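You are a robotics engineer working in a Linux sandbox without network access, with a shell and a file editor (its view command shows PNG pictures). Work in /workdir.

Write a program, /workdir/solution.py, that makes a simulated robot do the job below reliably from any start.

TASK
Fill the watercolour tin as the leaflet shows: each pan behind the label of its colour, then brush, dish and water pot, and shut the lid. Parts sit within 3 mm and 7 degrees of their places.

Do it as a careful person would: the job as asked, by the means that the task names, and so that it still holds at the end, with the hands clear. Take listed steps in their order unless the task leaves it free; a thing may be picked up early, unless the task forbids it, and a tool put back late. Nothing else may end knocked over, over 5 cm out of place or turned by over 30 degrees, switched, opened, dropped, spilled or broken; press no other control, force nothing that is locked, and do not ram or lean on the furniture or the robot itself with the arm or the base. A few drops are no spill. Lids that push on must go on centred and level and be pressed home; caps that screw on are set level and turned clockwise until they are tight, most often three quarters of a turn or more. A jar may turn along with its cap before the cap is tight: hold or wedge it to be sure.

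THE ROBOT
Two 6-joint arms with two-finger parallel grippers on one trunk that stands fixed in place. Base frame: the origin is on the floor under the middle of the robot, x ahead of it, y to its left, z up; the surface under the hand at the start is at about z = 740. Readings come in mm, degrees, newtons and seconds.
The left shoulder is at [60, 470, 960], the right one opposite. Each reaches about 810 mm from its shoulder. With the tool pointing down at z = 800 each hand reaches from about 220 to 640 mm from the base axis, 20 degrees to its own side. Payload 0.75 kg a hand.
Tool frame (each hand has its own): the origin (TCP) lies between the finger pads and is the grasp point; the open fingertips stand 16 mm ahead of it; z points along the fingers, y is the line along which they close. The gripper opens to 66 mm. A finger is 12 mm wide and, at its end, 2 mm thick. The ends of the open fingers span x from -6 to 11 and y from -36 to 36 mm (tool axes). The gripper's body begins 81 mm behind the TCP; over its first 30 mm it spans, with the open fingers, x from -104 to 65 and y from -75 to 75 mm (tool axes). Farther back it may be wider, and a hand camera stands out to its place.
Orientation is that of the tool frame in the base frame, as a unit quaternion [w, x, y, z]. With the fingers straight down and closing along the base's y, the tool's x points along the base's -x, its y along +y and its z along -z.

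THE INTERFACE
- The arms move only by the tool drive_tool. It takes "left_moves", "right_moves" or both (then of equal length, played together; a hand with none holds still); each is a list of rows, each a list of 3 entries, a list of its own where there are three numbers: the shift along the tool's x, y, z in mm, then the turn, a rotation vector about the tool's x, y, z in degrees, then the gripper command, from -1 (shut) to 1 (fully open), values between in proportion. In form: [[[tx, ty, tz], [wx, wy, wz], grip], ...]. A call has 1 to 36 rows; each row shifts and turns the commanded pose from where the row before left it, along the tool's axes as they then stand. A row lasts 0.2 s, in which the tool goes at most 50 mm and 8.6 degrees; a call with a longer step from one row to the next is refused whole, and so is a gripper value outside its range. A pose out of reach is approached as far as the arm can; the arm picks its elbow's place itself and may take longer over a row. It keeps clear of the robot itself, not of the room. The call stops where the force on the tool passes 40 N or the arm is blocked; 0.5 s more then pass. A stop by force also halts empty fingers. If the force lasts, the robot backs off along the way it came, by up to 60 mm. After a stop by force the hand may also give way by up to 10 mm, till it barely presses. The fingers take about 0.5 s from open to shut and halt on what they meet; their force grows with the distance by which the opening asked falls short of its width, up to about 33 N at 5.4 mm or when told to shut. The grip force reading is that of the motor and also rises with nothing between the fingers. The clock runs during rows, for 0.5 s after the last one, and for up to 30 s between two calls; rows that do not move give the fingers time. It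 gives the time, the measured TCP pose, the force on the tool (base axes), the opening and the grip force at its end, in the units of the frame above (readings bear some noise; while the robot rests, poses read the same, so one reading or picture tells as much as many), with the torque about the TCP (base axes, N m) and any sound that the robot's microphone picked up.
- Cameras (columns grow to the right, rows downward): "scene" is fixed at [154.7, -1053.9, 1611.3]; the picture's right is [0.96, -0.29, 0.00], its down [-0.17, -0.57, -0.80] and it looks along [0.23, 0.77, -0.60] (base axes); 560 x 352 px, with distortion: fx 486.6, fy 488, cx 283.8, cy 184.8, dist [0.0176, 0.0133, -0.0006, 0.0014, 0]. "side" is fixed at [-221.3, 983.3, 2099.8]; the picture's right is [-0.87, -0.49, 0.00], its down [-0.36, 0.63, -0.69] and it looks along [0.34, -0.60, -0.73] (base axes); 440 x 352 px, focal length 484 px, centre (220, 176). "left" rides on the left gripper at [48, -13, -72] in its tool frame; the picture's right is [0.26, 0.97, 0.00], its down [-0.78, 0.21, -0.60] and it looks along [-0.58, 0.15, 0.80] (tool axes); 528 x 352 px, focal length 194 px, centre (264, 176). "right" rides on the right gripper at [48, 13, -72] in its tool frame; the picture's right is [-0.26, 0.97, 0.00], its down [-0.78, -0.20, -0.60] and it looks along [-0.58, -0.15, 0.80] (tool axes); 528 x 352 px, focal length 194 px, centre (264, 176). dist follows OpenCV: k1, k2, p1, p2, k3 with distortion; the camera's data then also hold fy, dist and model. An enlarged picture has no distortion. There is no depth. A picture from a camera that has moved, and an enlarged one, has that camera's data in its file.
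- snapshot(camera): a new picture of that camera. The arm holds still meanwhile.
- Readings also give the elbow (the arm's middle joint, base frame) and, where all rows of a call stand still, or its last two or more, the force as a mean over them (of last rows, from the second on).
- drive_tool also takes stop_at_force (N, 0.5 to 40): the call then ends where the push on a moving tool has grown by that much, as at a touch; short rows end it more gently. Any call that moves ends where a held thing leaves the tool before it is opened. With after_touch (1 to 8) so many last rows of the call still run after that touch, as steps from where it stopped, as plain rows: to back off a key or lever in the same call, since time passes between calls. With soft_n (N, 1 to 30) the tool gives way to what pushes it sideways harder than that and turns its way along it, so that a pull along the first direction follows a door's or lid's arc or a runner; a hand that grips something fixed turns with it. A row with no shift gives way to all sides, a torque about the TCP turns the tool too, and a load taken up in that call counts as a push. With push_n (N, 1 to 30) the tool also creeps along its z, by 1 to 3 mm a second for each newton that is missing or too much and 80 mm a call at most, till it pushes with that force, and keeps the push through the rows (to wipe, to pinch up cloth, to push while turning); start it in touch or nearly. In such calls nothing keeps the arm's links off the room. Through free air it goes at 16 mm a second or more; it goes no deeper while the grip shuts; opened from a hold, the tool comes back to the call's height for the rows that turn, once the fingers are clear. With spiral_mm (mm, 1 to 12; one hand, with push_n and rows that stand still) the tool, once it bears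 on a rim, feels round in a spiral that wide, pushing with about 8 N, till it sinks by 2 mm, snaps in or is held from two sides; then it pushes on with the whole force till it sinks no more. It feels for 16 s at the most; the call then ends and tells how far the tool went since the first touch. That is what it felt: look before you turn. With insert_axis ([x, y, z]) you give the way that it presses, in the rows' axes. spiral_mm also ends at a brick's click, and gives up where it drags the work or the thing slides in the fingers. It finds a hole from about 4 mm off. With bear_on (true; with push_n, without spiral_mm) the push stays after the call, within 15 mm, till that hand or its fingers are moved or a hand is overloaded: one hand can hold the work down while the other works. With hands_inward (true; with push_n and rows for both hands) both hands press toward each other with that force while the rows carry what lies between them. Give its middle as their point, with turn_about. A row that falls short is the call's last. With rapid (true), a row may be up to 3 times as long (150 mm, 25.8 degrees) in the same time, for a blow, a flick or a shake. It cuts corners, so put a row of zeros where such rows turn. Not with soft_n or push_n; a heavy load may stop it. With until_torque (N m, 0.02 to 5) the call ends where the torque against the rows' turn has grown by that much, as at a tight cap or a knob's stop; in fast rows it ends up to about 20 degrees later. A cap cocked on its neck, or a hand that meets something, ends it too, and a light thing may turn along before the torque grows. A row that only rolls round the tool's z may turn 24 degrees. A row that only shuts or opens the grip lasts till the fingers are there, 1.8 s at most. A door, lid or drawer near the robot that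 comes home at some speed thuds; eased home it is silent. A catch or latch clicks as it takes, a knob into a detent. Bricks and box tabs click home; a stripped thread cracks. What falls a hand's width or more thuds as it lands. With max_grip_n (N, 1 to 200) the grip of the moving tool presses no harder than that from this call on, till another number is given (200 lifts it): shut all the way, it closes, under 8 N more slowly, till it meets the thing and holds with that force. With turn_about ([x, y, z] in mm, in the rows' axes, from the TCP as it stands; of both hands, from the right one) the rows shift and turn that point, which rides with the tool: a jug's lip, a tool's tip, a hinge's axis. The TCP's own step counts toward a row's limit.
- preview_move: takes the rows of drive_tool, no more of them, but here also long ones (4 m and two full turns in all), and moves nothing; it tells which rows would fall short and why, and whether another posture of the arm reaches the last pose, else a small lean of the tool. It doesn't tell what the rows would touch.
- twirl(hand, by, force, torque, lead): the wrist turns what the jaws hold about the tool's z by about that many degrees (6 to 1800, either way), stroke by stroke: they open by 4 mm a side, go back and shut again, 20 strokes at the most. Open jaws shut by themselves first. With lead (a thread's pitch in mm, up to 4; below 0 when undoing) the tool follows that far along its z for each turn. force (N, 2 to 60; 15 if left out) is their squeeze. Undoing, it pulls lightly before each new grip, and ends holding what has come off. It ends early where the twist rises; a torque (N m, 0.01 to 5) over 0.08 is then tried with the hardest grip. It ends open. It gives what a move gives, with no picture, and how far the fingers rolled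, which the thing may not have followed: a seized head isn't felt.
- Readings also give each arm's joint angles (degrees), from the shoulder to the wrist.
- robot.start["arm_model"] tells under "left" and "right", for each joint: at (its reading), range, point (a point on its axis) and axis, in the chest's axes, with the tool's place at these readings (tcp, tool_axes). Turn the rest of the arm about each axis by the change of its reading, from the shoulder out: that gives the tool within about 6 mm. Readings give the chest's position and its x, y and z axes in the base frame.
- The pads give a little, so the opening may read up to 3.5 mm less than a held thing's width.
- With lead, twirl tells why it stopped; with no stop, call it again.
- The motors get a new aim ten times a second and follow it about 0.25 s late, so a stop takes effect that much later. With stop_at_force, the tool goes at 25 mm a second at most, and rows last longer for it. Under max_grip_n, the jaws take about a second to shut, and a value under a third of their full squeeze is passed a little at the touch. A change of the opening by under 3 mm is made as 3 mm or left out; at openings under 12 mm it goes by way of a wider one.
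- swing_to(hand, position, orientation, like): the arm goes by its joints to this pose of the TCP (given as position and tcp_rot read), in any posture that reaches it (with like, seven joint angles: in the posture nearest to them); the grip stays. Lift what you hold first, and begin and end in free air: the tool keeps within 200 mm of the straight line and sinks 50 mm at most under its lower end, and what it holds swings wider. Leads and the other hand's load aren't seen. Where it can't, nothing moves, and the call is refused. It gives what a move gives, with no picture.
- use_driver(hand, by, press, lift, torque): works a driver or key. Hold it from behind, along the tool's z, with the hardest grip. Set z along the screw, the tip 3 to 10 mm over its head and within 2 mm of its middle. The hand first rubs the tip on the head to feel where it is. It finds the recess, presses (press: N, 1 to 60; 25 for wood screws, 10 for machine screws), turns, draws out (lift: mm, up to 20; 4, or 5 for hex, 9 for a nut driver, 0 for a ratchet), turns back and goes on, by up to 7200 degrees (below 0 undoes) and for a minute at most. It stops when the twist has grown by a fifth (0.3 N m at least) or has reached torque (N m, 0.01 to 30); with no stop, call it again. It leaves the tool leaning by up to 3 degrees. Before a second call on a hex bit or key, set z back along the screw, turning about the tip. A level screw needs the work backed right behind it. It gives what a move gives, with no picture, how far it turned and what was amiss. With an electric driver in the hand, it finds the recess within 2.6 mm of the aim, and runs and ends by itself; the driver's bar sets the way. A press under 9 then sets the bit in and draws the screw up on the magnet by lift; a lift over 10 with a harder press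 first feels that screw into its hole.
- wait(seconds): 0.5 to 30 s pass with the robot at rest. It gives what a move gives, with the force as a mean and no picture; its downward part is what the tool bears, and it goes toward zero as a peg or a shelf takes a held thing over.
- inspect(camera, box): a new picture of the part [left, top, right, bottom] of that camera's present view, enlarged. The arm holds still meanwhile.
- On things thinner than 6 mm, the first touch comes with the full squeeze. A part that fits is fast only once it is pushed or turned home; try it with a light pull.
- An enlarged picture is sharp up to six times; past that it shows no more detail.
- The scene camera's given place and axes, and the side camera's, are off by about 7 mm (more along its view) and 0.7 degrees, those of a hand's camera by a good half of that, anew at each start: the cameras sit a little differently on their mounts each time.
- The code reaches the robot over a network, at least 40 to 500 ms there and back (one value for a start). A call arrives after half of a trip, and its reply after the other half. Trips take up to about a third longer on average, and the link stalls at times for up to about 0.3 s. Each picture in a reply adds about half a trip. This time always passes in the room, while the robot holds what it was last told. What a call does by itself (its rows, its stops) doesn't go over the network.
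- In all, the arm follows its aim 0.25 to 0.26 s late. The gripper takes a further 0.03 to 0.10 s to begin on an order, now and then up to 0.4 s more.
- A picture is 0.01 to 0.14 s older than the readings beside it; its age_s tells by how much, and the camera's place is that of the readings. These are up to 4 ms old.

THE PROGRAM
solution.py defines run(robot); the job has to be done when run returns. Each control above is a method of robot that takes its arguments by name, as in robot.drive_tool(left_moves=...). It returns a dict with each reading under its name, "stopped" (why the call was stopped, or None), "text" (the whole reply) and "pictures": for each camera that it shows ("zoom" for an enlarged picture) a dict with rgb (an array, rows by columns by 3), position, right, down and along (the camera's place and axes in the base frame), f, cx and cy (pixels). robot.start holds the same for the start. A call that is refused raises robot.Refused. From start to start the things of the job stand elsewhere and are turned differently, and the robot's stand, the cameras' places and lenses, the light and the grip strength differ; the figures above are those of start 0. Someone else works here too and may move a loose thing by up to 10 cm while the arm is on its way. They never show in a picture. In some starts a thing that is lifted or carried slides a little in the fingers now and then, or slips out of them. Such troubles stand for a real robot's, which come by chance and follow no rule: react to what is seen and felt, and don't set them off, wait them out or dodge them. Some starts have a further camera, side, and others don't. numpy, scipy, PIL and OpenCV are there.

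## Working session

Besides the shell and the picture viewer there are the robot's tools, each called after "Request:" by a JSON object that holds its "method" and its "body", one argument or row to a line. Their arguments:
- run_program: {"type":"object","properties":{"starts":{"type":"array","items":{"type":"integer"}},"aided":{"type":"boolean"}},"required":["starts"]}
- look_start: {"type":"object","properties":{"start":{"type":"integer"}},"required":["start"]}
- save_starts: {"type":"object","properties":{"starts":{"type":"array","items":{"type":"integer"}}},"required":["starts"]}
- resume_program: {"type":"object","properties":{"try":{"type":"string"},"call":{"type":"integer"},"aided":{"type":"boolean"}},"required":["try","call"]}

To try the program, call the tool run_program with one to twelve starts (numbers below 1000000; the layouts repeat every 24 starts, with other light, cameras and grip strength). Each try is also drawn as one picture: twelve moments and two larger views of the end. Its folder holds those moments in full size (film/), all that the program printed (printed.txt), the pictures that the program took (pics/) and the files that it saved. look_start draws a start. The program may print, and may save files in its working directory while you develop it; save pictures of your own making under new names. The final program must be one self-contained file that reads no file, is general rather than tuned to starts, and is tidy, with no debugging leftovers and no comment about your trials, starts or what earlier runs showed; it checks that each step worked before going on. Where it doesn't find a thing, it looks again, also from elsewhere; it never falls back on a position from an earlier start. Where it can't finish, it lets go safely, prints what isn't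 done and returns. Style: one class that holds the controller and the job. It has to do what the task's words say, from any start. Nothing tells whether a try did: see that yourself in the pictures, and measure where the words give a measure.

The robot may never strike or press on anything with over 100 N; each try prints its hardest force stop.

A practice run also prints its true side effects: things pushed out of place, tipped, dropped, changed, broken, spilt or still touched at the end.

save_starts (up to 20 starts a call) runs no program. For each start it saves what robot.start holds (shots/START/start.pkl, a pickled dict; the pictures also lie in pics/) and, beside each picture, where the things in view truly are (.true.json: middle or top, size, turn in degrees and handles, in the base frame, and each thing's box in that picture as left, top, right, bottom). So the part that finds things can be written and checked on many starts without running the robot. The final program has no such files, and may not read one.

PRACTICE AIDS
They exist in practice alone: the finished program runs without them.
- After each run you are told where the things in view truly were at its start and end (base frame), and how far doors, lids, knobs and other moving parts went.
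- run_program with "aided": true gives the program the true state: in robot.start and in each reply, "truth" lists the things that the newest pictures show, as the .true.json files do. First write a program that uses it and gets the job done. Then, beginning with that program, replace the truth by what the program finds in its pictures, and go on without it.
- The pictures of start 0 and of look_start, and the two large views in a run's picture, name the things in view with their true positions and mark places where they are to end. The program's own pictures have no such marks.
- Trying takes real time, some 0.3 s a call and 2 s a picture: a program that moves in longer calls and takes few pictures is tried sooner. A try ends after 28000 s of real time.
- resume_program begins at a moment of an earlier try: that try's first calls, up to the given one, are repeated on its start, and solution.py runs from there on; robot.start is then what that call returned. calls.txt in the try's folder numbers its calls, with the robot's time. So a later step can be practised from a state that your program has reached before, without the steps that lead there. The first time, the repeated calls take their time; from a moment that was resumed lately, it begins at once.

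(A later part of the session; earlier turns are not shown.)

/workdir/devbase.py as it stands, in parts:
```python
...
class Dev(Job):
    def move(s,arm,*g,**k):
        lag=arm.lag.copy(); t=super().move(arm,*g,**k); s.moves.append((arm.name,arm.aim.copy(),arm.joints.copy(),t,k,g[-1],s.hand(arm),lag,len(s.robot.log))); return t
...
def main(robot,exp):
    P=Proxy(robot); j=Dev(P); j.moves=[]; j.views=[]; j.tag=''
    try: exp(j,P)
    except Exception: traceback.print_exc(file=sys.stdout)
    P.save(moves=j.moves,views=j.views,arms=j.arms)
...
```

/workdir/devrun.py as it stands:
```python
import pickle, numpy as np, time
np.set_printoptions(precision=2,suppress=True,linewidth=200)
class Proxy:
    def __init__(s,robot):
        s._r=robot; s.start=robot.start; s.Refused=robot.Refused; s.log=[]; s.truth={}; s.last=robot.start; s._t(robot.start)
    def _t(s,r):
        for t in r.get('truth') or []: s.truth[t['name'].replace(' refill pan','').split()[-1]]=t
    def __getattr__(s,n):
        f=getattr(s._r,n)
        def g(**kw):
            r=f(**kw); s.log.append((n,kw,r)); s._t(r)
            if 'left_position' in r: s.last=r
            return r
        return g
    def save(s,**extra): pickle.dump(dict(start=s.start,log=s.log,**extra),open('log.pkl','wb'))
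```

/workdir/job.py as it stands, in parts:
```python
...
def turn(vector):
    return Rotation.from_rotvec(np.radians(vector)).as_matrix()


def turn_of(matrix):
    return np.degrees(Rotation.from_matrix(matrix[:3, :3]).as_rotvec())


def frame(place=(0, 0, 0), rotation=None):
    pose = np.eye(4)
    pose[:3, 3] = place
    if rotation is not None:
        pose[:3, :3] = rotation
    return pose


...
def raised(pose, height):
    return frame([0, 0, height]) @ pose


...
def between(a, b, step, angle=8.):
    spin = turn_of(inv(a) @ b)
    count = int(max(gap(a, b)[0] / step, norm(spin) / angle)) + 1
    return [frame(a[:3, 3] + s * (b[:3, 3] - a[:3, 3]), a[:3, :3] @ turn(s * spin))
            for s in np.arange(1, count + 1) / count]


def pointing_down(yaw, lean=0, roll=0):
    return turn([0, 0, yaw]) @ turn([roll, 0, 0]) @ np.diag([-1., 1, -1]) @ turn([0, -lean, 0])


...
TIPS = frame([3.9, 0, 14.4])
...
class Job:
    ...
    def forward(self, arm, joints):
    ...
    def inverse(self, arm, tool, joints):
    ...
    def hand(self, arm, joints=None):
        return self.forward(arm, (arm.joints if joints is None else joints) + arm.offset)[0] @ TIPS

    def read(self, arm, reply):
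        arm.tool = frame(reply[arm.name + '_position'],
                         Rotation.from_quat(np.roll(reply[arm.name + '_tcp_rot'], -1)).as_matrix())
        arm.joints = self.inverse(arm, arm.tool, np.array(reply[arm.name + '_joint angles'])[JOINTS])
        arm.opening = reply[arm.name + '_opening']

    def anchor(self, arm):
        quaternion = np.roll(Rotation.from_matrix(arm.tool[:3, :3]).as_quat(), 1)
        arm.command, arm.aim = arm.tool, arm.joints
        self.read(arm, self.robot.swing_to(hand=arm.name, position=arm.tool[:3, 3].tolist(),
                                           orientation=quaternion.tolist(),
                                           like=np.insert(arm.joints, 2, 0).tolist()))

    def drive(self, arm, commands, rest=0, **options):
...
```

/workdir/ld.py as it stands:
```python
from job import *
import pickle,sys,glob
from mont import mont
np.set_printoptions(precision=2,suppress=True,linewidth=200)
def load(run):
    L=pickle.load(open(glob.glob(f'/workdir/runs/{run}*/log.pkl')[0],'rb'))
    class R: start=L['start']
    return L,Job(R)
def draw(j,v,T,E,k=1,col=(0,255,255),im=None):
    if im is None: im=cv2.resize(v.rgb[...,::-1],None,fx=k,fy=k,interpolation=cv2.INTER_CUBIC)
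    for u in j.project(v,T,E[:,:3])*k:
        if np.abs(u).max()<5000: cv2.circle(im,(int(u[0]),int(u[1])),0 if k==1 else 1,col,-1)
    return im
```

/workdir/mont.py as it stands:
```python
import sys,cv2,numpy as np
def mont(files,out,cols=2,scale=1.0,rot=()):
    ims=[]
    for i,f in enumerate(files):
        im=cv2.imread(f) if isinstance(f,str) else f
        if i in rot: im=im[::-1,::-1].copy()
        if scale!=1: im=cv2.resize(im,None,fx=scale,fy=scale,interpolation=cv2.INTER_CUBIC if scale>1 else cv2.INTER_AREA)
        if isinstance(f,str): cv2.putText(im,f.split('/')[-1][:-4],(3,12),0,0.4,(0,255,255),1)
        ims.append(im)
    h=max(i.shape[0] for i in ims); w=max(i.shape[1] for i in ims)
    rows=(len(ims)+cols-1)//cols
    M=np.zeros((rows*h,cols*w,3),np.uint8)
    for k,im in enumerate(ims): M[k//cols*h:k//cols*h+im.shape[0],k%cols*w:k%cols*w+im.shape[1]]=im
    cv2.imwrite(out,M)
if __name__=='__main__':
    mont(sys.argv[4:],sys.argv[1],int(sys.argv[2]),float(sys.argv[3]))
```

View /workdir/pics/m.png

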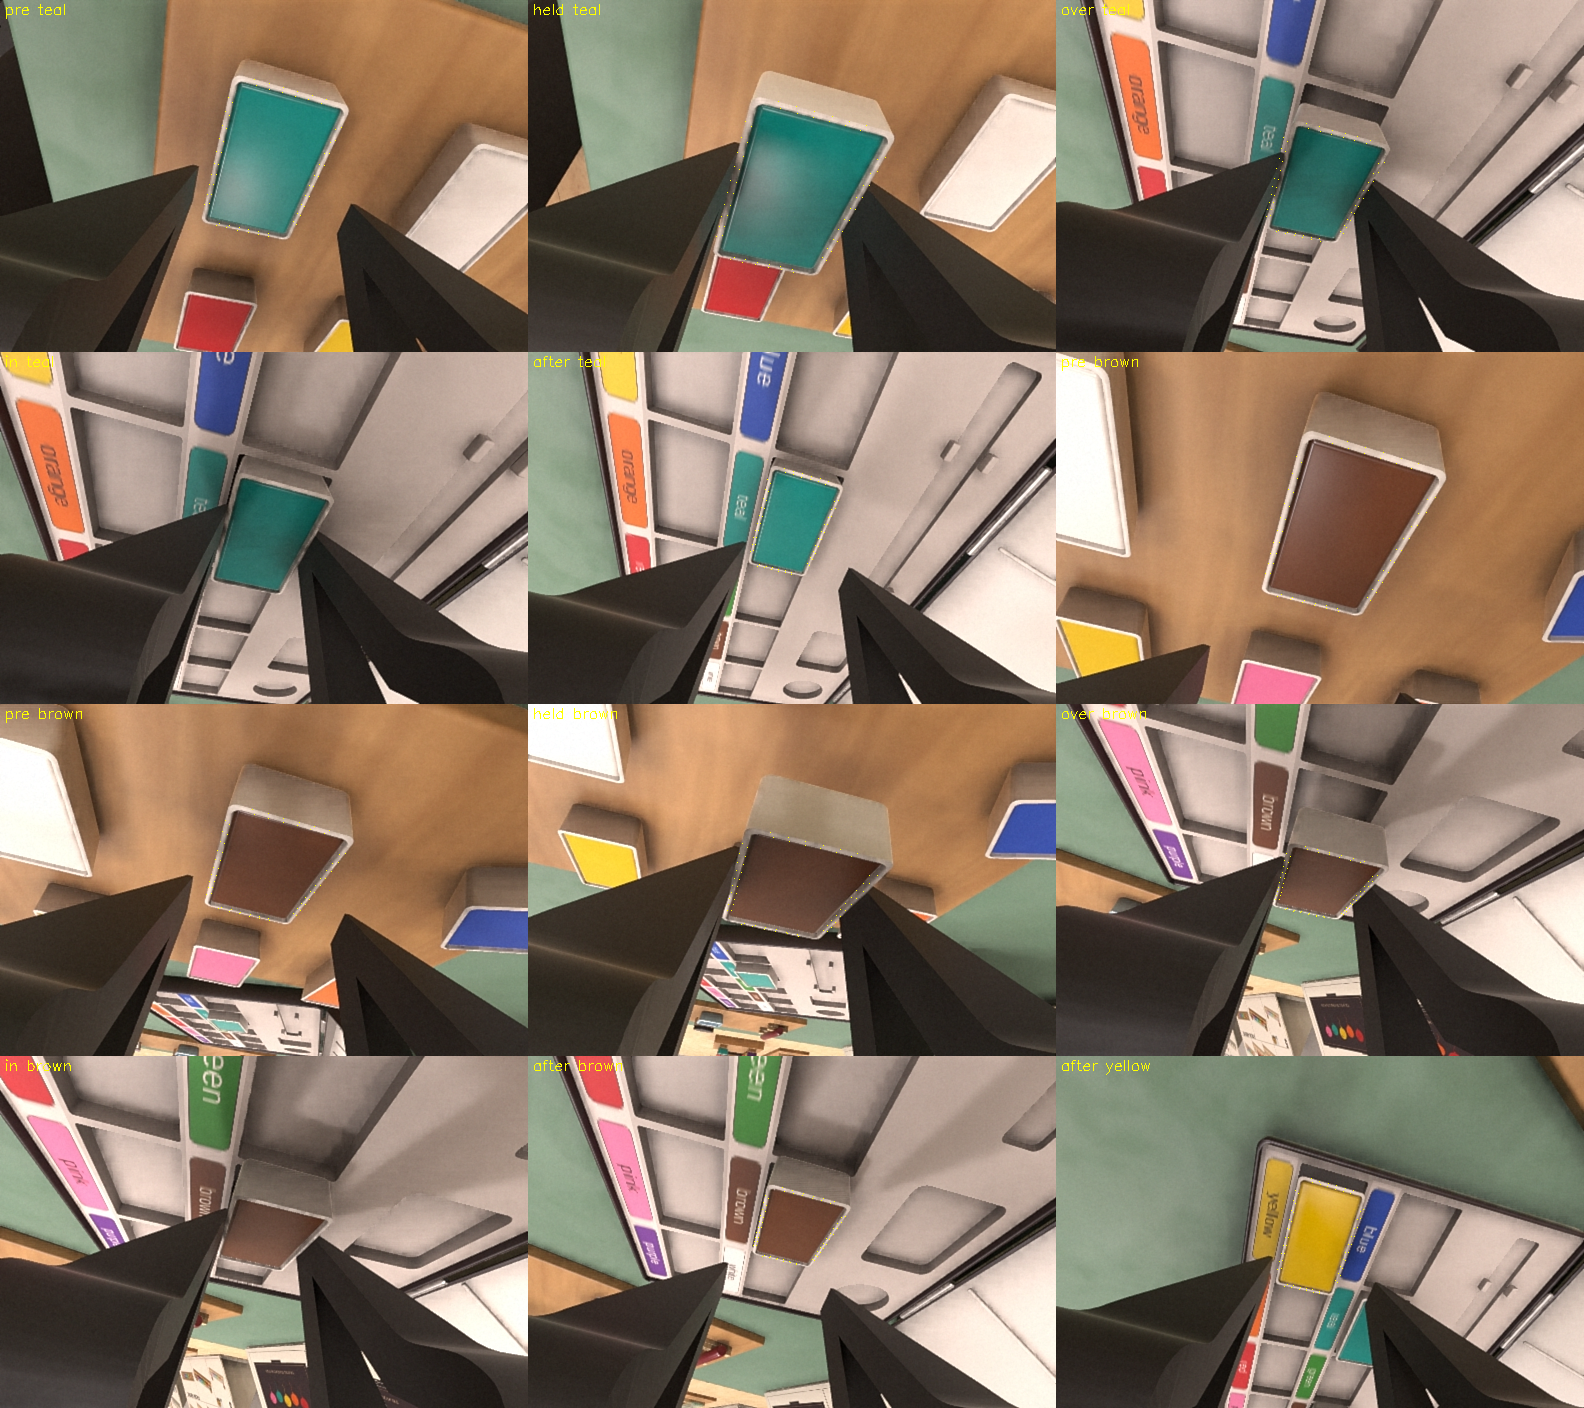

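```bash
cd /workdir; python - <<'E'
from ld import *
L,j=load('012')
for n,aim,q,t,k,g,H,lag,c in L['moves'][5:]: print(c,'F' if k.get('step')==5 else ' ','q',q[:3].round(0),'lag',q-aim,'trav',t[0].round(1),'qerr',t[1])
E
```

```text
13   q [ 28.   7. 136.] lag [ 0.61  0.09 -0.46 -0.48  0.14  0.92] trav [  0.    4.3  79.6  16.3 -36.6 -82.9] qerr [ 0.61 -0.01 -0.16 -0.36  0.02  0.8 ]
15 F q [ 27.  13. 136.] lag [ 0.13  0.14  0.29  0.07  0.66 -0.12] trav [-1.2  5.9 -0.   3.2 -5.5 -4.3] qerr [ 0.03  0.04 -0.01  0.19  0.54 -0.24]
16 F q [ 27.  13. 136.] lag [ 0.24  1.69 -0.01 -0.02  0.    0.23] trav [-0.  -0.   0.  -0.2 -0.5  0.2] qerr [ 0.12 -0.61  0.09 -0.14 -0.44  0.35]
18 F q [ 27.  16. 136.] lag [ 0.24 -0.01 -0.05 -0.07  0.1   0.22] trav [-0.2  3.3  0.1  2.1 -2.3 -2.6] qerr [ 0.05 -0.13  0.25 -0.06 -0.08  0.25]
19 F q [ 27.  16. 136.] lag [ 0.25  0.14  0.42 -0.45  0.14  0.76] trav [-0.   0.1 -0.2  0.1  0.1 -0.2] qerr [ 0.02  0.1   0.12 -0.41  0.26  0.64]
21   q [ 27.  10. 136.] lag [-0.06  1.92  0.78  0.53 -0.57 -0.93] trav [-0.  -6.7 -0.6 -4.2  6.9  4.8] qerr [-0.13 -0.01  0.41  0.49 -0.61 -1.02]
23   q [47. 51. 63.] lag [-0.05  0.85  0.02 -0.16  0.32 -0.01] trav [19.6 42.1  0.3  0.1 -1.2 -0.1] qerr [ 0.05  0.75  0.17  0.13  0.18 -0.52]
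24 F q [46. 51. 63.] lag [ 0.11  0.69 -0.21  0.19  0.34 -0.3 ] trav [-0.   0.3  0.1 -0.1 -1.5  0.4] qerr [-0.13  0.59 -0.05  0.15  0.21 -0.39]
25 F q [47. 51. 63.] lag [-0.02  2.47 -0.12 -0.01 -0.04 -0.2 ] trav [ 0.1 -0.6  0.1 -0.2 -0.2  0.4] qerr [ 0.08  0.54  0.07 -0.13 -0.3  -0.05]
27 F q [46. 52. 64.] lag [ 0.1   0.7  -0.28 -0.23  0.46  0.04] trav [-0.8  0.5  1.2  2.6 -3.2 -2.9] qerr [-0.06  0.25 -0.14  0.06  0.38 -0.47]
28 F q [46. 52. 65.] lag [-0.18  2.32  0.52  0.22 -0.38 -0.5 ] trav [ 0.1 -0.2  0.1 -0.1 -0.4  0.5] qerr [-0.13  0.06  0.75  0.17 -0.69 -0.32]
31 F q [47. 52. 65.] lag [-0.23  0.11  1.16  0.34 -0.42 -0.73] trav [ 1.   0.6 -1.1 -3.1  1.   3.5] qerr [-0.1  -0.5   0.79  0.19 -0.46 -0.36]
34   q [47. 49. 64.] lag [-0.06  2.6   1.13  0.01 -0.04 -0.45] trav [-0.  -3.8 -0.7 -0.3  4.6  0.5] qerr [-0.02  0.31  0.29 -0.26  0.19  0.14]
36   q [  9.  25. 113.] lag [ 0.43  0.21  0.01 -0.1  -0.34  0.23] trav [  0.    3.5  51.   41.7  -2.8 -91.7] qerr [ 0.46 -0.1  -0.21  0.15 -0.23  0.  ]
38 F q [  9.  30. 112.] lag [ 0.14  0.4   0.47 -0.27  0.31  0.06] trav [-0.6  4.4 -0.5  2.3 -2.3 -3.5] qerr [ 0.02  0.09 -0.38 -0.02  0.42 -0.17]
39 F q [  9.  30. 112.] lag [ 0.01  2.26 -0.07 -0.22  0.22 -0.03] trav [-0.  -0.1  0.4  0.  -0.4  0.2] qerr [-0.05 -0.04 -0.29 -0.03  0.08  0.55]
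41 F q [  9.  32. 112.] lag [-0.06  0.29 -0.17 -0.34  0.34  0.49] trav [ 0.   2.2  0.1  1.4 -1.3 -2.7] qerr [ 0.08 -0.08 -0.22 -0.07  0.15  0.37]
42 F q [  9.  32. 112.] lag [ 0.27  0.24 -0.2  -0.32  0.18  0.21] trav [-0.1  0.1  0.2  0.1 -0.2 -0.4] qerr [ 0.13 -0.07 -0.12 -0.01 -0.1  -0.13]
44   q [  9.  26. 113.] lag [ 0.05  2.02  0.86 -0.01 -0.34  0.05] trav [-0.  -5.2 -0.1 -3.6  3.4  5.3] qerr [ 0.04 -0.25  0.24 -0.27 -0.1   0.31]
46   q [47. 57. 54.] lag [ 0.17  0.17  1.69 -0.3  -0.55  0.4 ] trav [38.3 32.3  0.2  0.4 -1.  -0.5] qerr [ 0.35 -0.1   1.85  0.02 -0.77  0.13]
47 F q [47. 59. 53.] lag [ 0.2   0.53  0.82 -0.28  0.33  0.1 ] trav [-0.4  1.2 -1.8  0.4 -0.3 -0.7] qerr [-0.02  0.25  0.2   0.04  0.11 -0.16]
48 F q [47. 59. 52.] lag [-0.11  2.56  0.67  0.43  0.19 -0.66] trav [ 0.  -0.3 -0.2 -0.  -0.1  0.2] qerr [-0.01  0.29 -0.07  0.16 -0.09 -0.4 ]
50 F q [47. 60. 51.] lag [-0.01  0.79  0.24 -0.48  0.27  0.18] trav [ 0.   1.  -0.4  0.3  0.   0.1] qerr [ 0.12  0.37 -0.46 -0.19  0.51  0.68]
51 F q [47. 60. 51.] lag [ 0.12  2.8  -0.62 -0.26  0.69  0.37] trav [-0.1 -0.4  0.5  0.2 -0.5 -0.7] qerr [-0.08  0.35 -0.46  0.14  0.46  0.2 ]
54 F q [47. 61. 52.] lag [ 0.1   0.67 -0.47 -0.32  0.42  0.34] trav [-0.1  0.5  0.1  0.4 -0.3 -1.5] qerr [-0.06  0.03 -0.04  0.   -0.08  0.05]
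57   q [47. 57. 52.] lag [-0.01  3.33  0.45  0.32  0.31 -0.35] trav [-0.  -4.  -0.2 -1.5  3.8  2.1] qerr [ 0.02  0.67  0.03 -0.04  0.24 -0.26]
59   q [ 40.  23. 109.] lag [-0.21  0.54 -0.58  0.3   0.15 -0.32] trav [  0.    3.   59.4   0.   -4.  -18.2] qerr [-0.18 -0.12 -0.12  0.57 -0.31 -0.63]
61 F q [ 40.  27. 109.] lag [-0.05  0.2   0.42 -0.09  0.33 -0.04] trav [ 0.1  4.1 -0.  -0.5 -3.6  1. ] qerr [ 0.14 -0.46 -0.   -0.45 -0.13  0.05]
62 F q [ 40.  27. 110.] lag [ 0.15  0.23  0.05  0.05 -0.21  0.06] trav [-0.1  0.5  0.   0.5  0.1 -0. ] qerr [ 0.03 -0.16  0.11  0.37 -0.27 -0.26]
64 F q [ 40.  29. 110.] lag [ 0.02  0.02  0.37  0.16  0.23 -0.38] trav [-0.   2.1 -0.  -0.4 -1.8  0.3] qerr [-0.11 -0.28  0.32  0.07 -0.15 -0.32]
66   q [ 40.  24. 109.] lag [ 0.01  2.02  0.67  0.08  0.27 -0.32] trav [-0.  -4.7 -0.6 -0.   5.3  0. ] qerr [-0.   -0.63  0.25 -0.05  0.36 -0.06]
68   q [50. 44. 76.] lag [-0.17  0.32  1.04 -0.04 -0.22 -0.22] trav [10.8 21.4  0.3 -0.3 -1.2 32.6] qerr [-0.06  0.19  1.5  -0.17 -0.51  0.03]
69 F q [51. 45. 75.] lag [-0.03  0.42  0.8   0.07  0.21 -0.12] trav [ 0.1  0.9 -1.3  0.2 -0.8 -0. ] qerr [ 0.07  0.3   0.38  0.17 -0.08 -0.24]
70 F q [50. 45. 75.] lag [-0.02  2.89  0.65  0.12 -0.28 -0.47] trav [-0.1 -0.3 -0.4 -0.2  0.1  0.2] qerr [-0.15  0.23  0.   -0.01 -0.18 -0.21]
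72 F q [51. 46. 76.] lag [-0.13  0.44  0.04  0.09  0.34 -0.17] trav [ 0.3  0.4  1.1 -0.6 -2.6  1. ] qerr [-0.07  0.14  0.5  -0.03  0.1   0.21]
73 F q [51. 45. 76.] lag [-0.05  2.85  0.52  0.05  0.13  0.18] trav [ 0.1 -0.1 -0.5  0.  -0.1 -0.2] qerr [ 0.05  0.05 -0.13  0.04 -0.17  0.02]
76 F q [51. 46. 76.] lag [ 0.1   0.01 -0.28  0.12  0.43 -0.11] trav [-0.   0.8  0.3 -0.1 -0.7  0. ] qerr [ 0.06 -0.37 -0.12  0.01  0.23  0.14]
79   q [51. 42. 75.] lag [0.   2.72 0.37 0.01 0.02 0.09] trav [ 0.  -4.1 -0.8  0.   4.8 -0.1] qerr [ 0.02 -0.1  -0.2  -0.02  0.23 -0.08]
81   q [31. 39. 80.] lag [-0.18  0.08 -0.03  0.01  0.24 -0.16] trav [  0.    2.8   1.1   0.8  -3.4 -41.4] qerr [-0.17 -0.08  0.2  -0.02 -0.1  -0.34]
83 F q [31. 43. 80.] lag [-0.32  0.38  0.71 -0.03  0.26 -0.38] trav [ 0.2  3.2 -0.2  0.  -3.   0.8] qerr [-0.26  0.22  0.14 -0.06 -0.07 -0.21]
84 F q [32. 42. 79.] lag [-0.34  2.42  0.76 -0.11 -0.33 -0.42] trav [ 0.3 -0.2 -0.1  0.1  0.1  0.2] qerr [-0.12 -0.41  0.1  -0.14 -0.13 -0.12]
86 F q [32. 44. 80.] lag [-0.18  0.32 -0.12 -0.25  0.21 -0.22] trav [ 0.1  1.9  0.1  0.1 -1.6  0.2] qerr [ 0.12  0.02  0.11 -0.2  -0.08  0.15]
88   q [32. 41. 79.] lag [-0.16  3.03  0.25 -0.09  0.04 -0.41] trav [-0.  -3.7 -0.6 -0.   4.3  0. ] qerr [-0.07  0.45 -0.47 -0.08  0.32 -0.29]
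90   q [53. 53. 58.] lag [-0.31  0.3   0.89  0.23 -0.16 -0.44] trav [21.1 12.8  0.3 -2.5 -1.2 44.9] qerr [-0.09 -0.01  1.06  0.11 -0.4  -0.16]
91 F q [53. 54. 58.] lag [-0.23  0.41  1.07  0.24  0.2  -0.19] trav [ 0.1  1.  -0.8 -0.1 -0.8  0.2] qerr [-0.01  0.1   0.35  0.13 -0.04  0.09]
92 F q [53. 54. 58.] lag [ 0.03  2.59  1.21 -0.17 -0.36  0.29] trav [ 0.  -0.1 -0.3 -0.1  0.  -0.1] qerr [ 0.15  0.01  0.29 -0.36 -0.08  0.11]
94 F q [53. 55. 57.] lag [ 0.2   0.15  1.77 -0.35 -1.05  0.24] trav [-0.4  1.8 -1.8  1.4  0.9 -1.7] qerr [ 0.15 -0.22  0.67 -0.18 -0.72 -0.  ]
95 F q [53. 55. 56.] lag [ 0.05  0.17  1.5   0.05 -0.78 -0.06] trav [-0.2  0.2 -0.7  0.2  0.7  0. ] qerr [-0.09 -0.07  0.    0.33 -0.01 -0.06]
98 F q [53. 56. 56.] lag [ 0.22 -0.09  0.3   0.01  0.05  0.29] trav [-0.2  0.8  0.2  0.4 -0.8 -0.4] qerr [ 0.13 -0.29  0.46  0.09 -0.17  0.05]
101   q [52. 53. 55.] lag [-0.03  2.91  1.04  0.18 -0.32  0.15] trav [ 0.  -3.6 -0.9  0.   4.5 -0.1] qerr [-0.    0.33 -0.46  0.21  0.46 -0.12]
```

```bash
cd /workdir; cat > solution.py <<'E'
import sys; sys.path.insert(0,'/workdir')
from devbase import *
def run(robot): main(robot,exp)
def exp(j,P):
    a=j.arms[0]; j.anchor(a)
    A=frame([440,50,830],pointing_down(-72,8)); B=raised(A,-20)
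    j.move(a,A)
    def swing(T):
        r=P.swing_to(hand='left',position=T[:3,3].tolist(),orientation=np.roll(Rotation.from_matrix(T[:3,:3]).as_quat(),1).tolist(),like=np.insert(a.joints,2,0).tolist()); j.read(a,r); a.command=T
    def rows(T,n=2,rest=2,**k): j.drive(a,between(a.command,T,20.1/n),rest,**k)
    for name,f in (('swing',swing),('rows2',rows),('rows1',lambda T:rows(T,1)),('rows8',lambda T:rows(T,8)),('force',lambda T:rows(T,2,stop_at_force=40)),('rapid',lambda T:rows(T,1,rapid=True))):
        E=[];t=P.last['clock']
        try:
            for i in range(8):
                f(A); f(B); E.append(np.r_[(a.tool-B)[:3,3],turn_of(a.tool@inv(B))])
        except Exception as e: print(e)
        print(name,'mean',np.mean(E,0),'sd',np.std(E,0),round((P.last['clock']-t)/16,1))
    E=[]
    for i in range(5): j.read(a,P.wait(seconds=.5*2**i)); E.append((a.tool-B)[:3,3])
    print(np.array(E).tolist())
E
```

```text
(no output)
```

Request:
{"method": "run_program", "body": {
  "starts": [0],
  "aided": true
}}

```text
start 0: the program ran to its end; ended at 210 s after 103 calls; force stops 0; side effects: none; picture: runs/013_start0/film.png
truly, at the start (base frame, mm): watercolour tin middle [475.0, 2.0, 747.0], turned -72.0 degrees; teal refill pan middle [318.0, 314.0, 756.0], turned -94.0 degrees; red refill pan middle [312.0, 230.0, 756.0], turned -94.0 degrees; white refill pan middle [380.0, 310.0, 756.0], turned -94.0 degrees; yellow refill pan middle [374.0, 226.0, 756.0], turned -94.0 degrees; brown refill pan middle [441.0, 306.0, 756.0], turned -94.0 degrees; pink refill pan middle [436.0, 222.0, 756.0], turned -94.0 degrees; blue refill pan middle [521.0, 307.0, 756.0], turned -160.0 degrees; orange refill pan middle [498.0, 218.0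, 756.0], turned -94.0 degrees; green refill pan middle [334.0, -222.0, 756.0], turned -96.0 degrees; purple refill pan middle [320.0, -294.0, 756.0], turned -7.0 degrees; travel brush middle [515.0, -279.0, 760.0], turned -5.0 degrees; small blue dish middle [421.0, -232.0, 756.0], turned -96.0 degrees; little water pot middle [413.0, -299.0, 758.0], turned 73.0 degrees; pan board middle [408.0, 266.0, 744.0], turned -94.0 degrees; watercolour tin lid middle [614.0, 47.0, 802.0], turned to 135.0 degrees (shut 0.0, open 135.0)
truly, at the end (base frame, mm): watercolour tin middle [475.0, 2.0, 747.0], turned -72.0 degrees; teal refill pan middle [318.0, 314.0, 756.0], turned -94.0 degrees; red refill pan middle [312.0, 230.0, 756.0], turned -94.0 degrees; white refill pan middle [380.0, 310.0, 756.0], turned -94.0 degrees; yellow refill pan middle [374.0, 226.0, 756.0], turned -94.0 degrees; brown refill pan middle [441.0, 306.0, 756.0], turned -94.0 degrees; pink refill pan middle [436.0, 222.0, 756.0], turned -94.0 degrees; blue refill pan middle [521.0, 307.0, 756.0], turned -160.0 degrees; orange refill pan middle [498.0, 218.0, 756.0], turned -94.0 degrees; green refill pan middle [334.0, -222.0, 756.0], turned -96.0 degrees; purple refill pan middle [320.0, -294.0, 756.0], turned -7.0 degrees; travel brush middle [515.0, -279.0, 760.0], turned -5.0 degrees; small blue dish middle [421.0, -232.0, 756.0], turned -96.0 degrees; little water pot middle [413.0, -299.0, 758.0], turned 73.0 degrees; watercolour tin lid middle [614.0, 47.0, 802.0], turned to 135.0 degrees (shut 0.0, open 135.0); pan board middle [408.0, 266.0, 744.0], turned -94.0 degrees
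truly, parts that move: watercolour tin lid turns from 0 (shut) to 135 (open) degrees: 135 at the start, 135 to 135 on the way, 135 at the end
swing mean [-1.56  0.82 -3.75  0.59  0.35  0.1 ] sd [0.23 0.33 0.61 0.09 0.13 0.03] 1.3
rows2 mean [-1.73  2.24 -7.57  0.81  0.61  0.11] sd [1.03 1.15 1.74 0.14 0.14 0.05] 1.8
rows1 mean [-1.81  1.39 -5.6   0.7   0.59  0.13] sd [0.99 1.34 1.76 0.18 0.17 0.04] 1.6
rows8 mean [-1.62  2.17 -6.7   0.71  0.58  0.17] sd [0.39 0.25 0.65 0.04 0.05 0.  ] 3.0
force mean [-1.91  2.49 -6.09  0.78  0.62  0.17] sd [0.53 0.77 1.45 0.1  0.13 0.05] 2.2
rapid mean [-0.96  1.33 -5.09  0.63  0.53  0.13] sd [0.55 1.55 0.89 0.15 0.17 0.04] 1.6
[[-1.0, 0.3999999999999986, -7.0], [-1.1000000000000227, 0.7999999999999972, -7.7000000000000455], [-1.5, 1.2999999999999972, -8.600000000000023], [-1.8000000000000114, 1.7000000000000028, -9.799999999999955], [-2.1000000000000227, 2.0, -11.200000000000045]]
```

```bash
cd /workdir; cat > solution.py <<'E'
import sys; sys.path.insert(0,'/workdir')
from devbase import *
def run(robot): main(robot,exp)
def exp(j,P):
    a=j.arms[0]; j.anchor(a); rng=np.random.default_rng(1); D=[]
    sag=np.array([0,1.5,.3,0,0,0]); play=np.array([.1,1.1,.4,.12,.2,.2])
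    def swing(T):
        r=P.swing_to(hand='left',position=T[:3,3].tolist(),orientation=np.roll(Rotation.from_matrix(T[:3,:3]).as_quat(),1).tolist(),like=np.insert(a.joints,2,0).tolist()); j.read(a,r); a.command=T
    def prof(T,s,rest):
        A=a.command; w=turn_of(inv(A)@T)
        j.drive(a,[frame(A[:3,3]+x*(T-A)[:3,3],A[:3,:3]@turn(x*w)) for x in s],rest)
    M=dict(swing=swing,tail=lambda T:prof(T,1-(1-np.arange(1,8)/7)**2.5,0),uni=lambda T:prof(T,np.arange(1,9)/8,0),fast=lambda T:prof(T,[.5,1],2))
    for A in (frame([440,50,830],pointing_down(-72,8)),):
      for name,f in M.items():
        j.move(a,raised(A,40)); E=[]
        for i in range(24):
            G=frame(np.r_[rng.normal(size=2)*1.2,[20,12,4,4][i%4]])@A
            want=j.inverse(a,G@inv(TIPS),a.joints); q0=a.joints; way=np.clip((want-q0)/.03,-1,1)
            aim=want-sag+way*play; f(j.forward(a,aim)[0]); E.append((j.hand(a)-G)[:3,3]); D.append((name,q0,want,aim,a.joints))
        E=np.array(E).reshape(-1,4,3); print(name,'mean',E.mean(0).ravel(),'sd',E.std(0).ravel())
    import pickle; pickle.dump(D,open('D.pkl','wb'))
E
```

```text
(no output)
```

Request:
{"method": "run_program", "body": {
  "starts": [0],
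  "aided": true
}}

```text
start 0: the program ran to its end; ended at 204 s after 101 calls; force stops 0; side effects: none; picture: runs/014_start0/film.png
truly, at the start (base frame, mm): watercolour tin middle [475.0, 2.0, 747.0], turned -72.0 degrees; teal refill pan middle [318.0, 314.0, 756.0], turned -94.0 degrees; red refill pan middle [312.0, 230.0, 756.0], turned -94.0 degrees; white refill pan middle [380.0, 310.0, 756.0], turned -94.0 degrees; yellow refill pan middle [374.0, 226.0, 756.0], turned -94.0 degrees; brown refill pan middle [441.0, 306.0, 756.0], turned -94.0 degrees; pink refill pan middle [436.0, 222.0, 756.0], turned -94.0 degrees; blue refill pan middle [521.0, 307.0, 756.0], turned -160.0 degrees; orange refill pan middle [498.0, 218.0, 756.0], turned -94.0 degrees; green refill pan middle [334.0, -222.0, 756.0], turned -96.0 degrees; purple refill pan middle [320.0, -294.0, 756.0], turned -7.0 degrees; travel brush middle [515.0, -279.0, 760.0], turned -5.0 degrees; small blue dish middle [421.0, -232.0, 756.0], turned -96.0 degrees; little water pot middle [413.0, -299.0, 758.0], turned 73.0 degrees; pan board middle [408.0, 266.0, 744.0], turned -94.0 degrees; watercolour tin lid middle [614.0, 47.0, 802.0], turned to 135.0 degrees (shut 0.0, open 135.0)
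truly, at the end (base frame, mm): watercolour tin middle [475.0, 2.0, 747.0], turned -72.0 degrees; teal refill pan middle [318.0, 314.0, 756.0], turned -94.0 degrees; red refill pan middle [312.0, 230.0, 756.0], turned -94.0 degrees; white refill pan middle [380.0, 310.0, 756.0], turned -94.0 degrees; yellow refill pan middle [374.0, 226.0, 756.0], turned -94.0 degrees; brown refill pan middle [441.0, 306.0, 756.0], turned -94.0 degrees; pink refill pan middle [436.0, 222.0, 756.0], turned -94.0 degrees; blue refill pan middle [521.0, 307.0, 756.0], turned -160.0 degrees; orange refill pan middle [498.0, 218.0, 756.0], turned -94.0 degrees; green refill pan middle [334.0, -222.0, 756.0], turned -96.0 degrees; purple refill pan middle [320.0, -294.0, 756.0], turned -7.0 degrees; travel brush middle [515.0, -279.0, 760.0], turned -5.0 degrees; small blue dish middle [421.0, -232.0, 756.0], turned -96.0 degrees; little water pot middle [413.0, -299.0, 758.0], turned 73.0 degrees; watercolour tin lid middle [614.0, 47.0, 802.0], turned to 135.0 degrees (shut 0.0, open 135.0); pan board middle [408.0, 266.0, 744.0], turned -94.0 degrees
truly, parts that move: watercolour tin lid turns from 0 (shut) to 135 (open) degrees: 135 at the start, 135 to 135 on the way, 135 at the end
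swing mean [-0.59  0.73 -3.37 -0.56  0.48 -0.17 -0.07  0.28  0.42 -0.78  0.68 -1.41] sd [0.27 0.91 1.74 0.45 1.04 1.4  0.47 0.71 0.47 0.71 0.67 0.79]
tail mean [-1.03  0.52 -2.97 -0.01  0.79 -1.38 -0.35  0.05 -1.42 -0.23  0.66 -1.75] sd [0.55 0.31 1.56 0.88 0.39 0.78 0.43 0.91 0.38 0.69 0.73 1.39]
uni mean [-1.08  1.19 -3.94  0.    0.59 -1.13 -0.58  0.67 -1.89 -0.86  0.99 -2.5 ] sd [0.4  0.48 1.3  1.05 1.33 2.29 0.89 0.87 1.58 0.67 0.92 1.35]
fast mean [ 0.49 -0.33 -1.71 -0.08 -0.7  -0.93 -0.21 -0.51 -0.73 -0.28 -0.36 -1.54] sd [1.14 1.18 2.06 0.62 0.65 1.23 0.95 0.77 0.81 0.74 0.9  1.25]
```

```bash
cd /workdir; python - <<'E'
from ld import *
D=pickle.load(open('runs/014_start0/D.pkl','rb'))
L,j=load('014'); a=j.arms[0]
for m in('swing','tail','uni','fast'):
    d=[x for x in D if x[0]==m]; q0,w,aim,q=[np.array([x[k] for x in d]) for k in(1,2,3,4)]
    way=np.clip((w-q0)/.03,-1,1); R=[]
    for k in range(6):
        X=np.c_[np.ones(len(w)),way[:,k],(w-q0)[:,k].clip(-2,2)]; c=np.linalg.lstsq(X,(q-w)[:,k],rcond=None)[0]; r=(q-w)[:,k]-X@c; R.append(r)
        print(m,k,c,r.std().round(3),end=' | ' if k%3<2 else '\n')
    J=j.forward(a,q[0])[1]; print('  cart sd',(J@np.array(R)).std(1))
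d=[x for x in D if x[0]=='tail']
for x in d: print((x[2]-x[1]),x[4]-x[2])
E
```

```text
swing 0 [ 0.   -0.04  0.01] 0.034 | swing 1 [ 0.08 -0.07 -0.14] 0.153 | swing 2 [ 0.01  0.19 -0.26] 0.224
swing 3 [-0.05  0.    0.42] 0.07 | swing 4 [ 0.06  0.04 -0.  ] 0.249 | swing 5 [ 0.02  0.09 -0.23] 0.127
  cart sd [0.52 0.72 1.35 0.2  0.19 0.12]
tail 0 [-0.   -0.01 -0.19] 0.054 | tail 1 [ 0.13 -0.07 -0.03] 0.201 | tail 2 [ 0.1   0.44 -0.24] 0.342
tail 3 [0.   0.05 0.1 ] 0.097 | tail 4 [-0.08  0.03  0.07] 0.343 | tail 5 [-0.02  0.09 -0.39] 0.153
  cart sd [0.82 0.72 1.51 0.2  0.26 0.13]
uni 0 [-0.01  0.02 -0.22] 0.085 | uni 1 [-0.03  0.03 -0.18] 0.145 | uni 2 [ 0.54  0.32 -0.19] 0.318
uni 3 [ 0.02  0.06 -0.22] 0.123 | uni 4 [-0.4   0.28 -0.16] 0.354 | uni 5 [-0.03  0.02  0.1 ] 0.174
  cart sd [0.6  0.72 1.42 0.19 0.13 0.14]
fast 0 [ 0.01  0.04 -0.61] 0.07 | fast 1 [ 0.01 -0.17  0.08] 0.157 | fast 2 [ 0.23  0.25 -0.21] 0.32
fast 3 [ 0.05  0.13 -0.79] 0.123 | fast 4 [-0.39  0.2  -0.09] 0.303 | fast 5 [-0.02  0.11 -0.8 ] 0.138
  cart sd [0.62 0.78 1.34 0.21 0.16 0.08]
[-0.17  0.34  1.75  0.1  -3.19 -0.04] [ 0.06  0.1   0.33  0.05 -0.26 -0.2 ]
[ 0.11  0.7  -0.24 -0.05 -0.63  0.32] [-0.1   0.33 -0.58  0.03  0.43  0.01]
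[ 0.03  0.21  1.16  0.01 -1.53 -0.15] [-0.01  0.11 -0.01  0.07  0.18 -0.25]
[ 0.04  0.04 -0.27 -0.08 -0.05  0.3 ] [-0.    0.46 -0.89 -0.09  0.61 -0.17]
[-0.09 -1.69  0.03  0.05  1.47  0.21] [ 0.04  0.5  -0.16  0.13  0.38  0.1 ]
[ 0.19 -0.37  1.5  -0.12 -1.86  0.04] [-0.06  0.18 -0.04 -0.07  0.16  0.06]
[-0.11  0.48  0.39  0.12 -1.16 -0.31] [ 0.01 -0.11  0.4  -0.03 -0.47  0.02]
[ 0.21  0.19 -0.56 -0.01  0.53  0.21] [-0.11 -0.11  0.31  0.05 -0.04 -0.11]
[-0.05 -0.81 -1.75 -0.09  2.4   0.1 ] [ 0.11 -0.01 -0.06 -0.26  0.14  0.38]
[-0.22  0.25  1.19  0.31 -1.5  -0.59] [ 0.05 -0.29  1.03  0.12 -0.82  0.06]
[ 0.17  0.56  0.05 -0.11 -0.54  0.08] [ 0.1  -0.15  0.59 -0.27 -0.47  0.27]
[-0.32  0.82 -1.85  0.28  1.07 -0.45] [ 0.06  0.02  0.25  0.02 -0.11  0.13]
[ 0.04 -1.66 -0.33 -0.08  1.83  0.08] [-0.05  0.28  0.08  0.09  0.03 -0.15]
[-0.06  0.4   0.23 -0.05 -1.02 -0.03] [-0.06 -0.09  0.53 -0.12 -0.48 -0.02]
[ 0.32  1.   -0.64  0.1  -0.33  0.24] [-0.03  0.29 -0.31  0.15  0.05 -0.21]
[-0.08 -0.46  0.63 -0.13 -0.19  0.09] [-0.02  0.    0.68 -0.1  -0.61  0.07]
[-0.12 -0.98 -2.01  0.06  2.92 -0.06] [ 0.11  0.11  0.59 -0.07 -0.42  0.13]
[ 0.23  0.2   0.41  0.06 -0.91  0.14] [-0.08 -0.21  0.76  0.13 -0.63 -0.13]
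[-0.31  0.84 -0.36 -0.05 -0.38 -0.35] [ 0.13  0.36 -0.35 -0.01  0.03  0.17]
[ 0.07 -0.52  0.65 -0.01 -0.18  0.03] [-0.08  0.37  0.01  0.07 -0.1  -0.18]
[-0.07 -1.28 -1.47 -0.12  2.47  0.2 ] [-0.04  0.42 -0.05  0.09  0.14  0.03]
[ 0.02  0.21  0.46 -0.07 -1.17 -0.12] [-0.05 -0.02  0.13 -0.11 -0.15 -0.25]
[ 0.19  0.46  0.62  0.12 -1.05  0.3 ] [-0.04 -0.05  0.48  0.03 -0.27  0.12]
[ 0.11  0.69 -1.69 -0.06  0.83 -0.01] [-0.03  0.13 -0.04  0.08  0.29 -0.01]
```

```bash
cd /workdir; P=runs/005_start0/pics; python mont.py pics/m.png 3 1.0 $P/030_zoom.png $P/034_zoom.png $P/038_zoom.png $P/042_zoom.png $P/046_zoom.png $P/050_zoom.png $P/059_zoom.png $P/060_zoom.png $P/062_zoom.png
```

```text
(no output)
```

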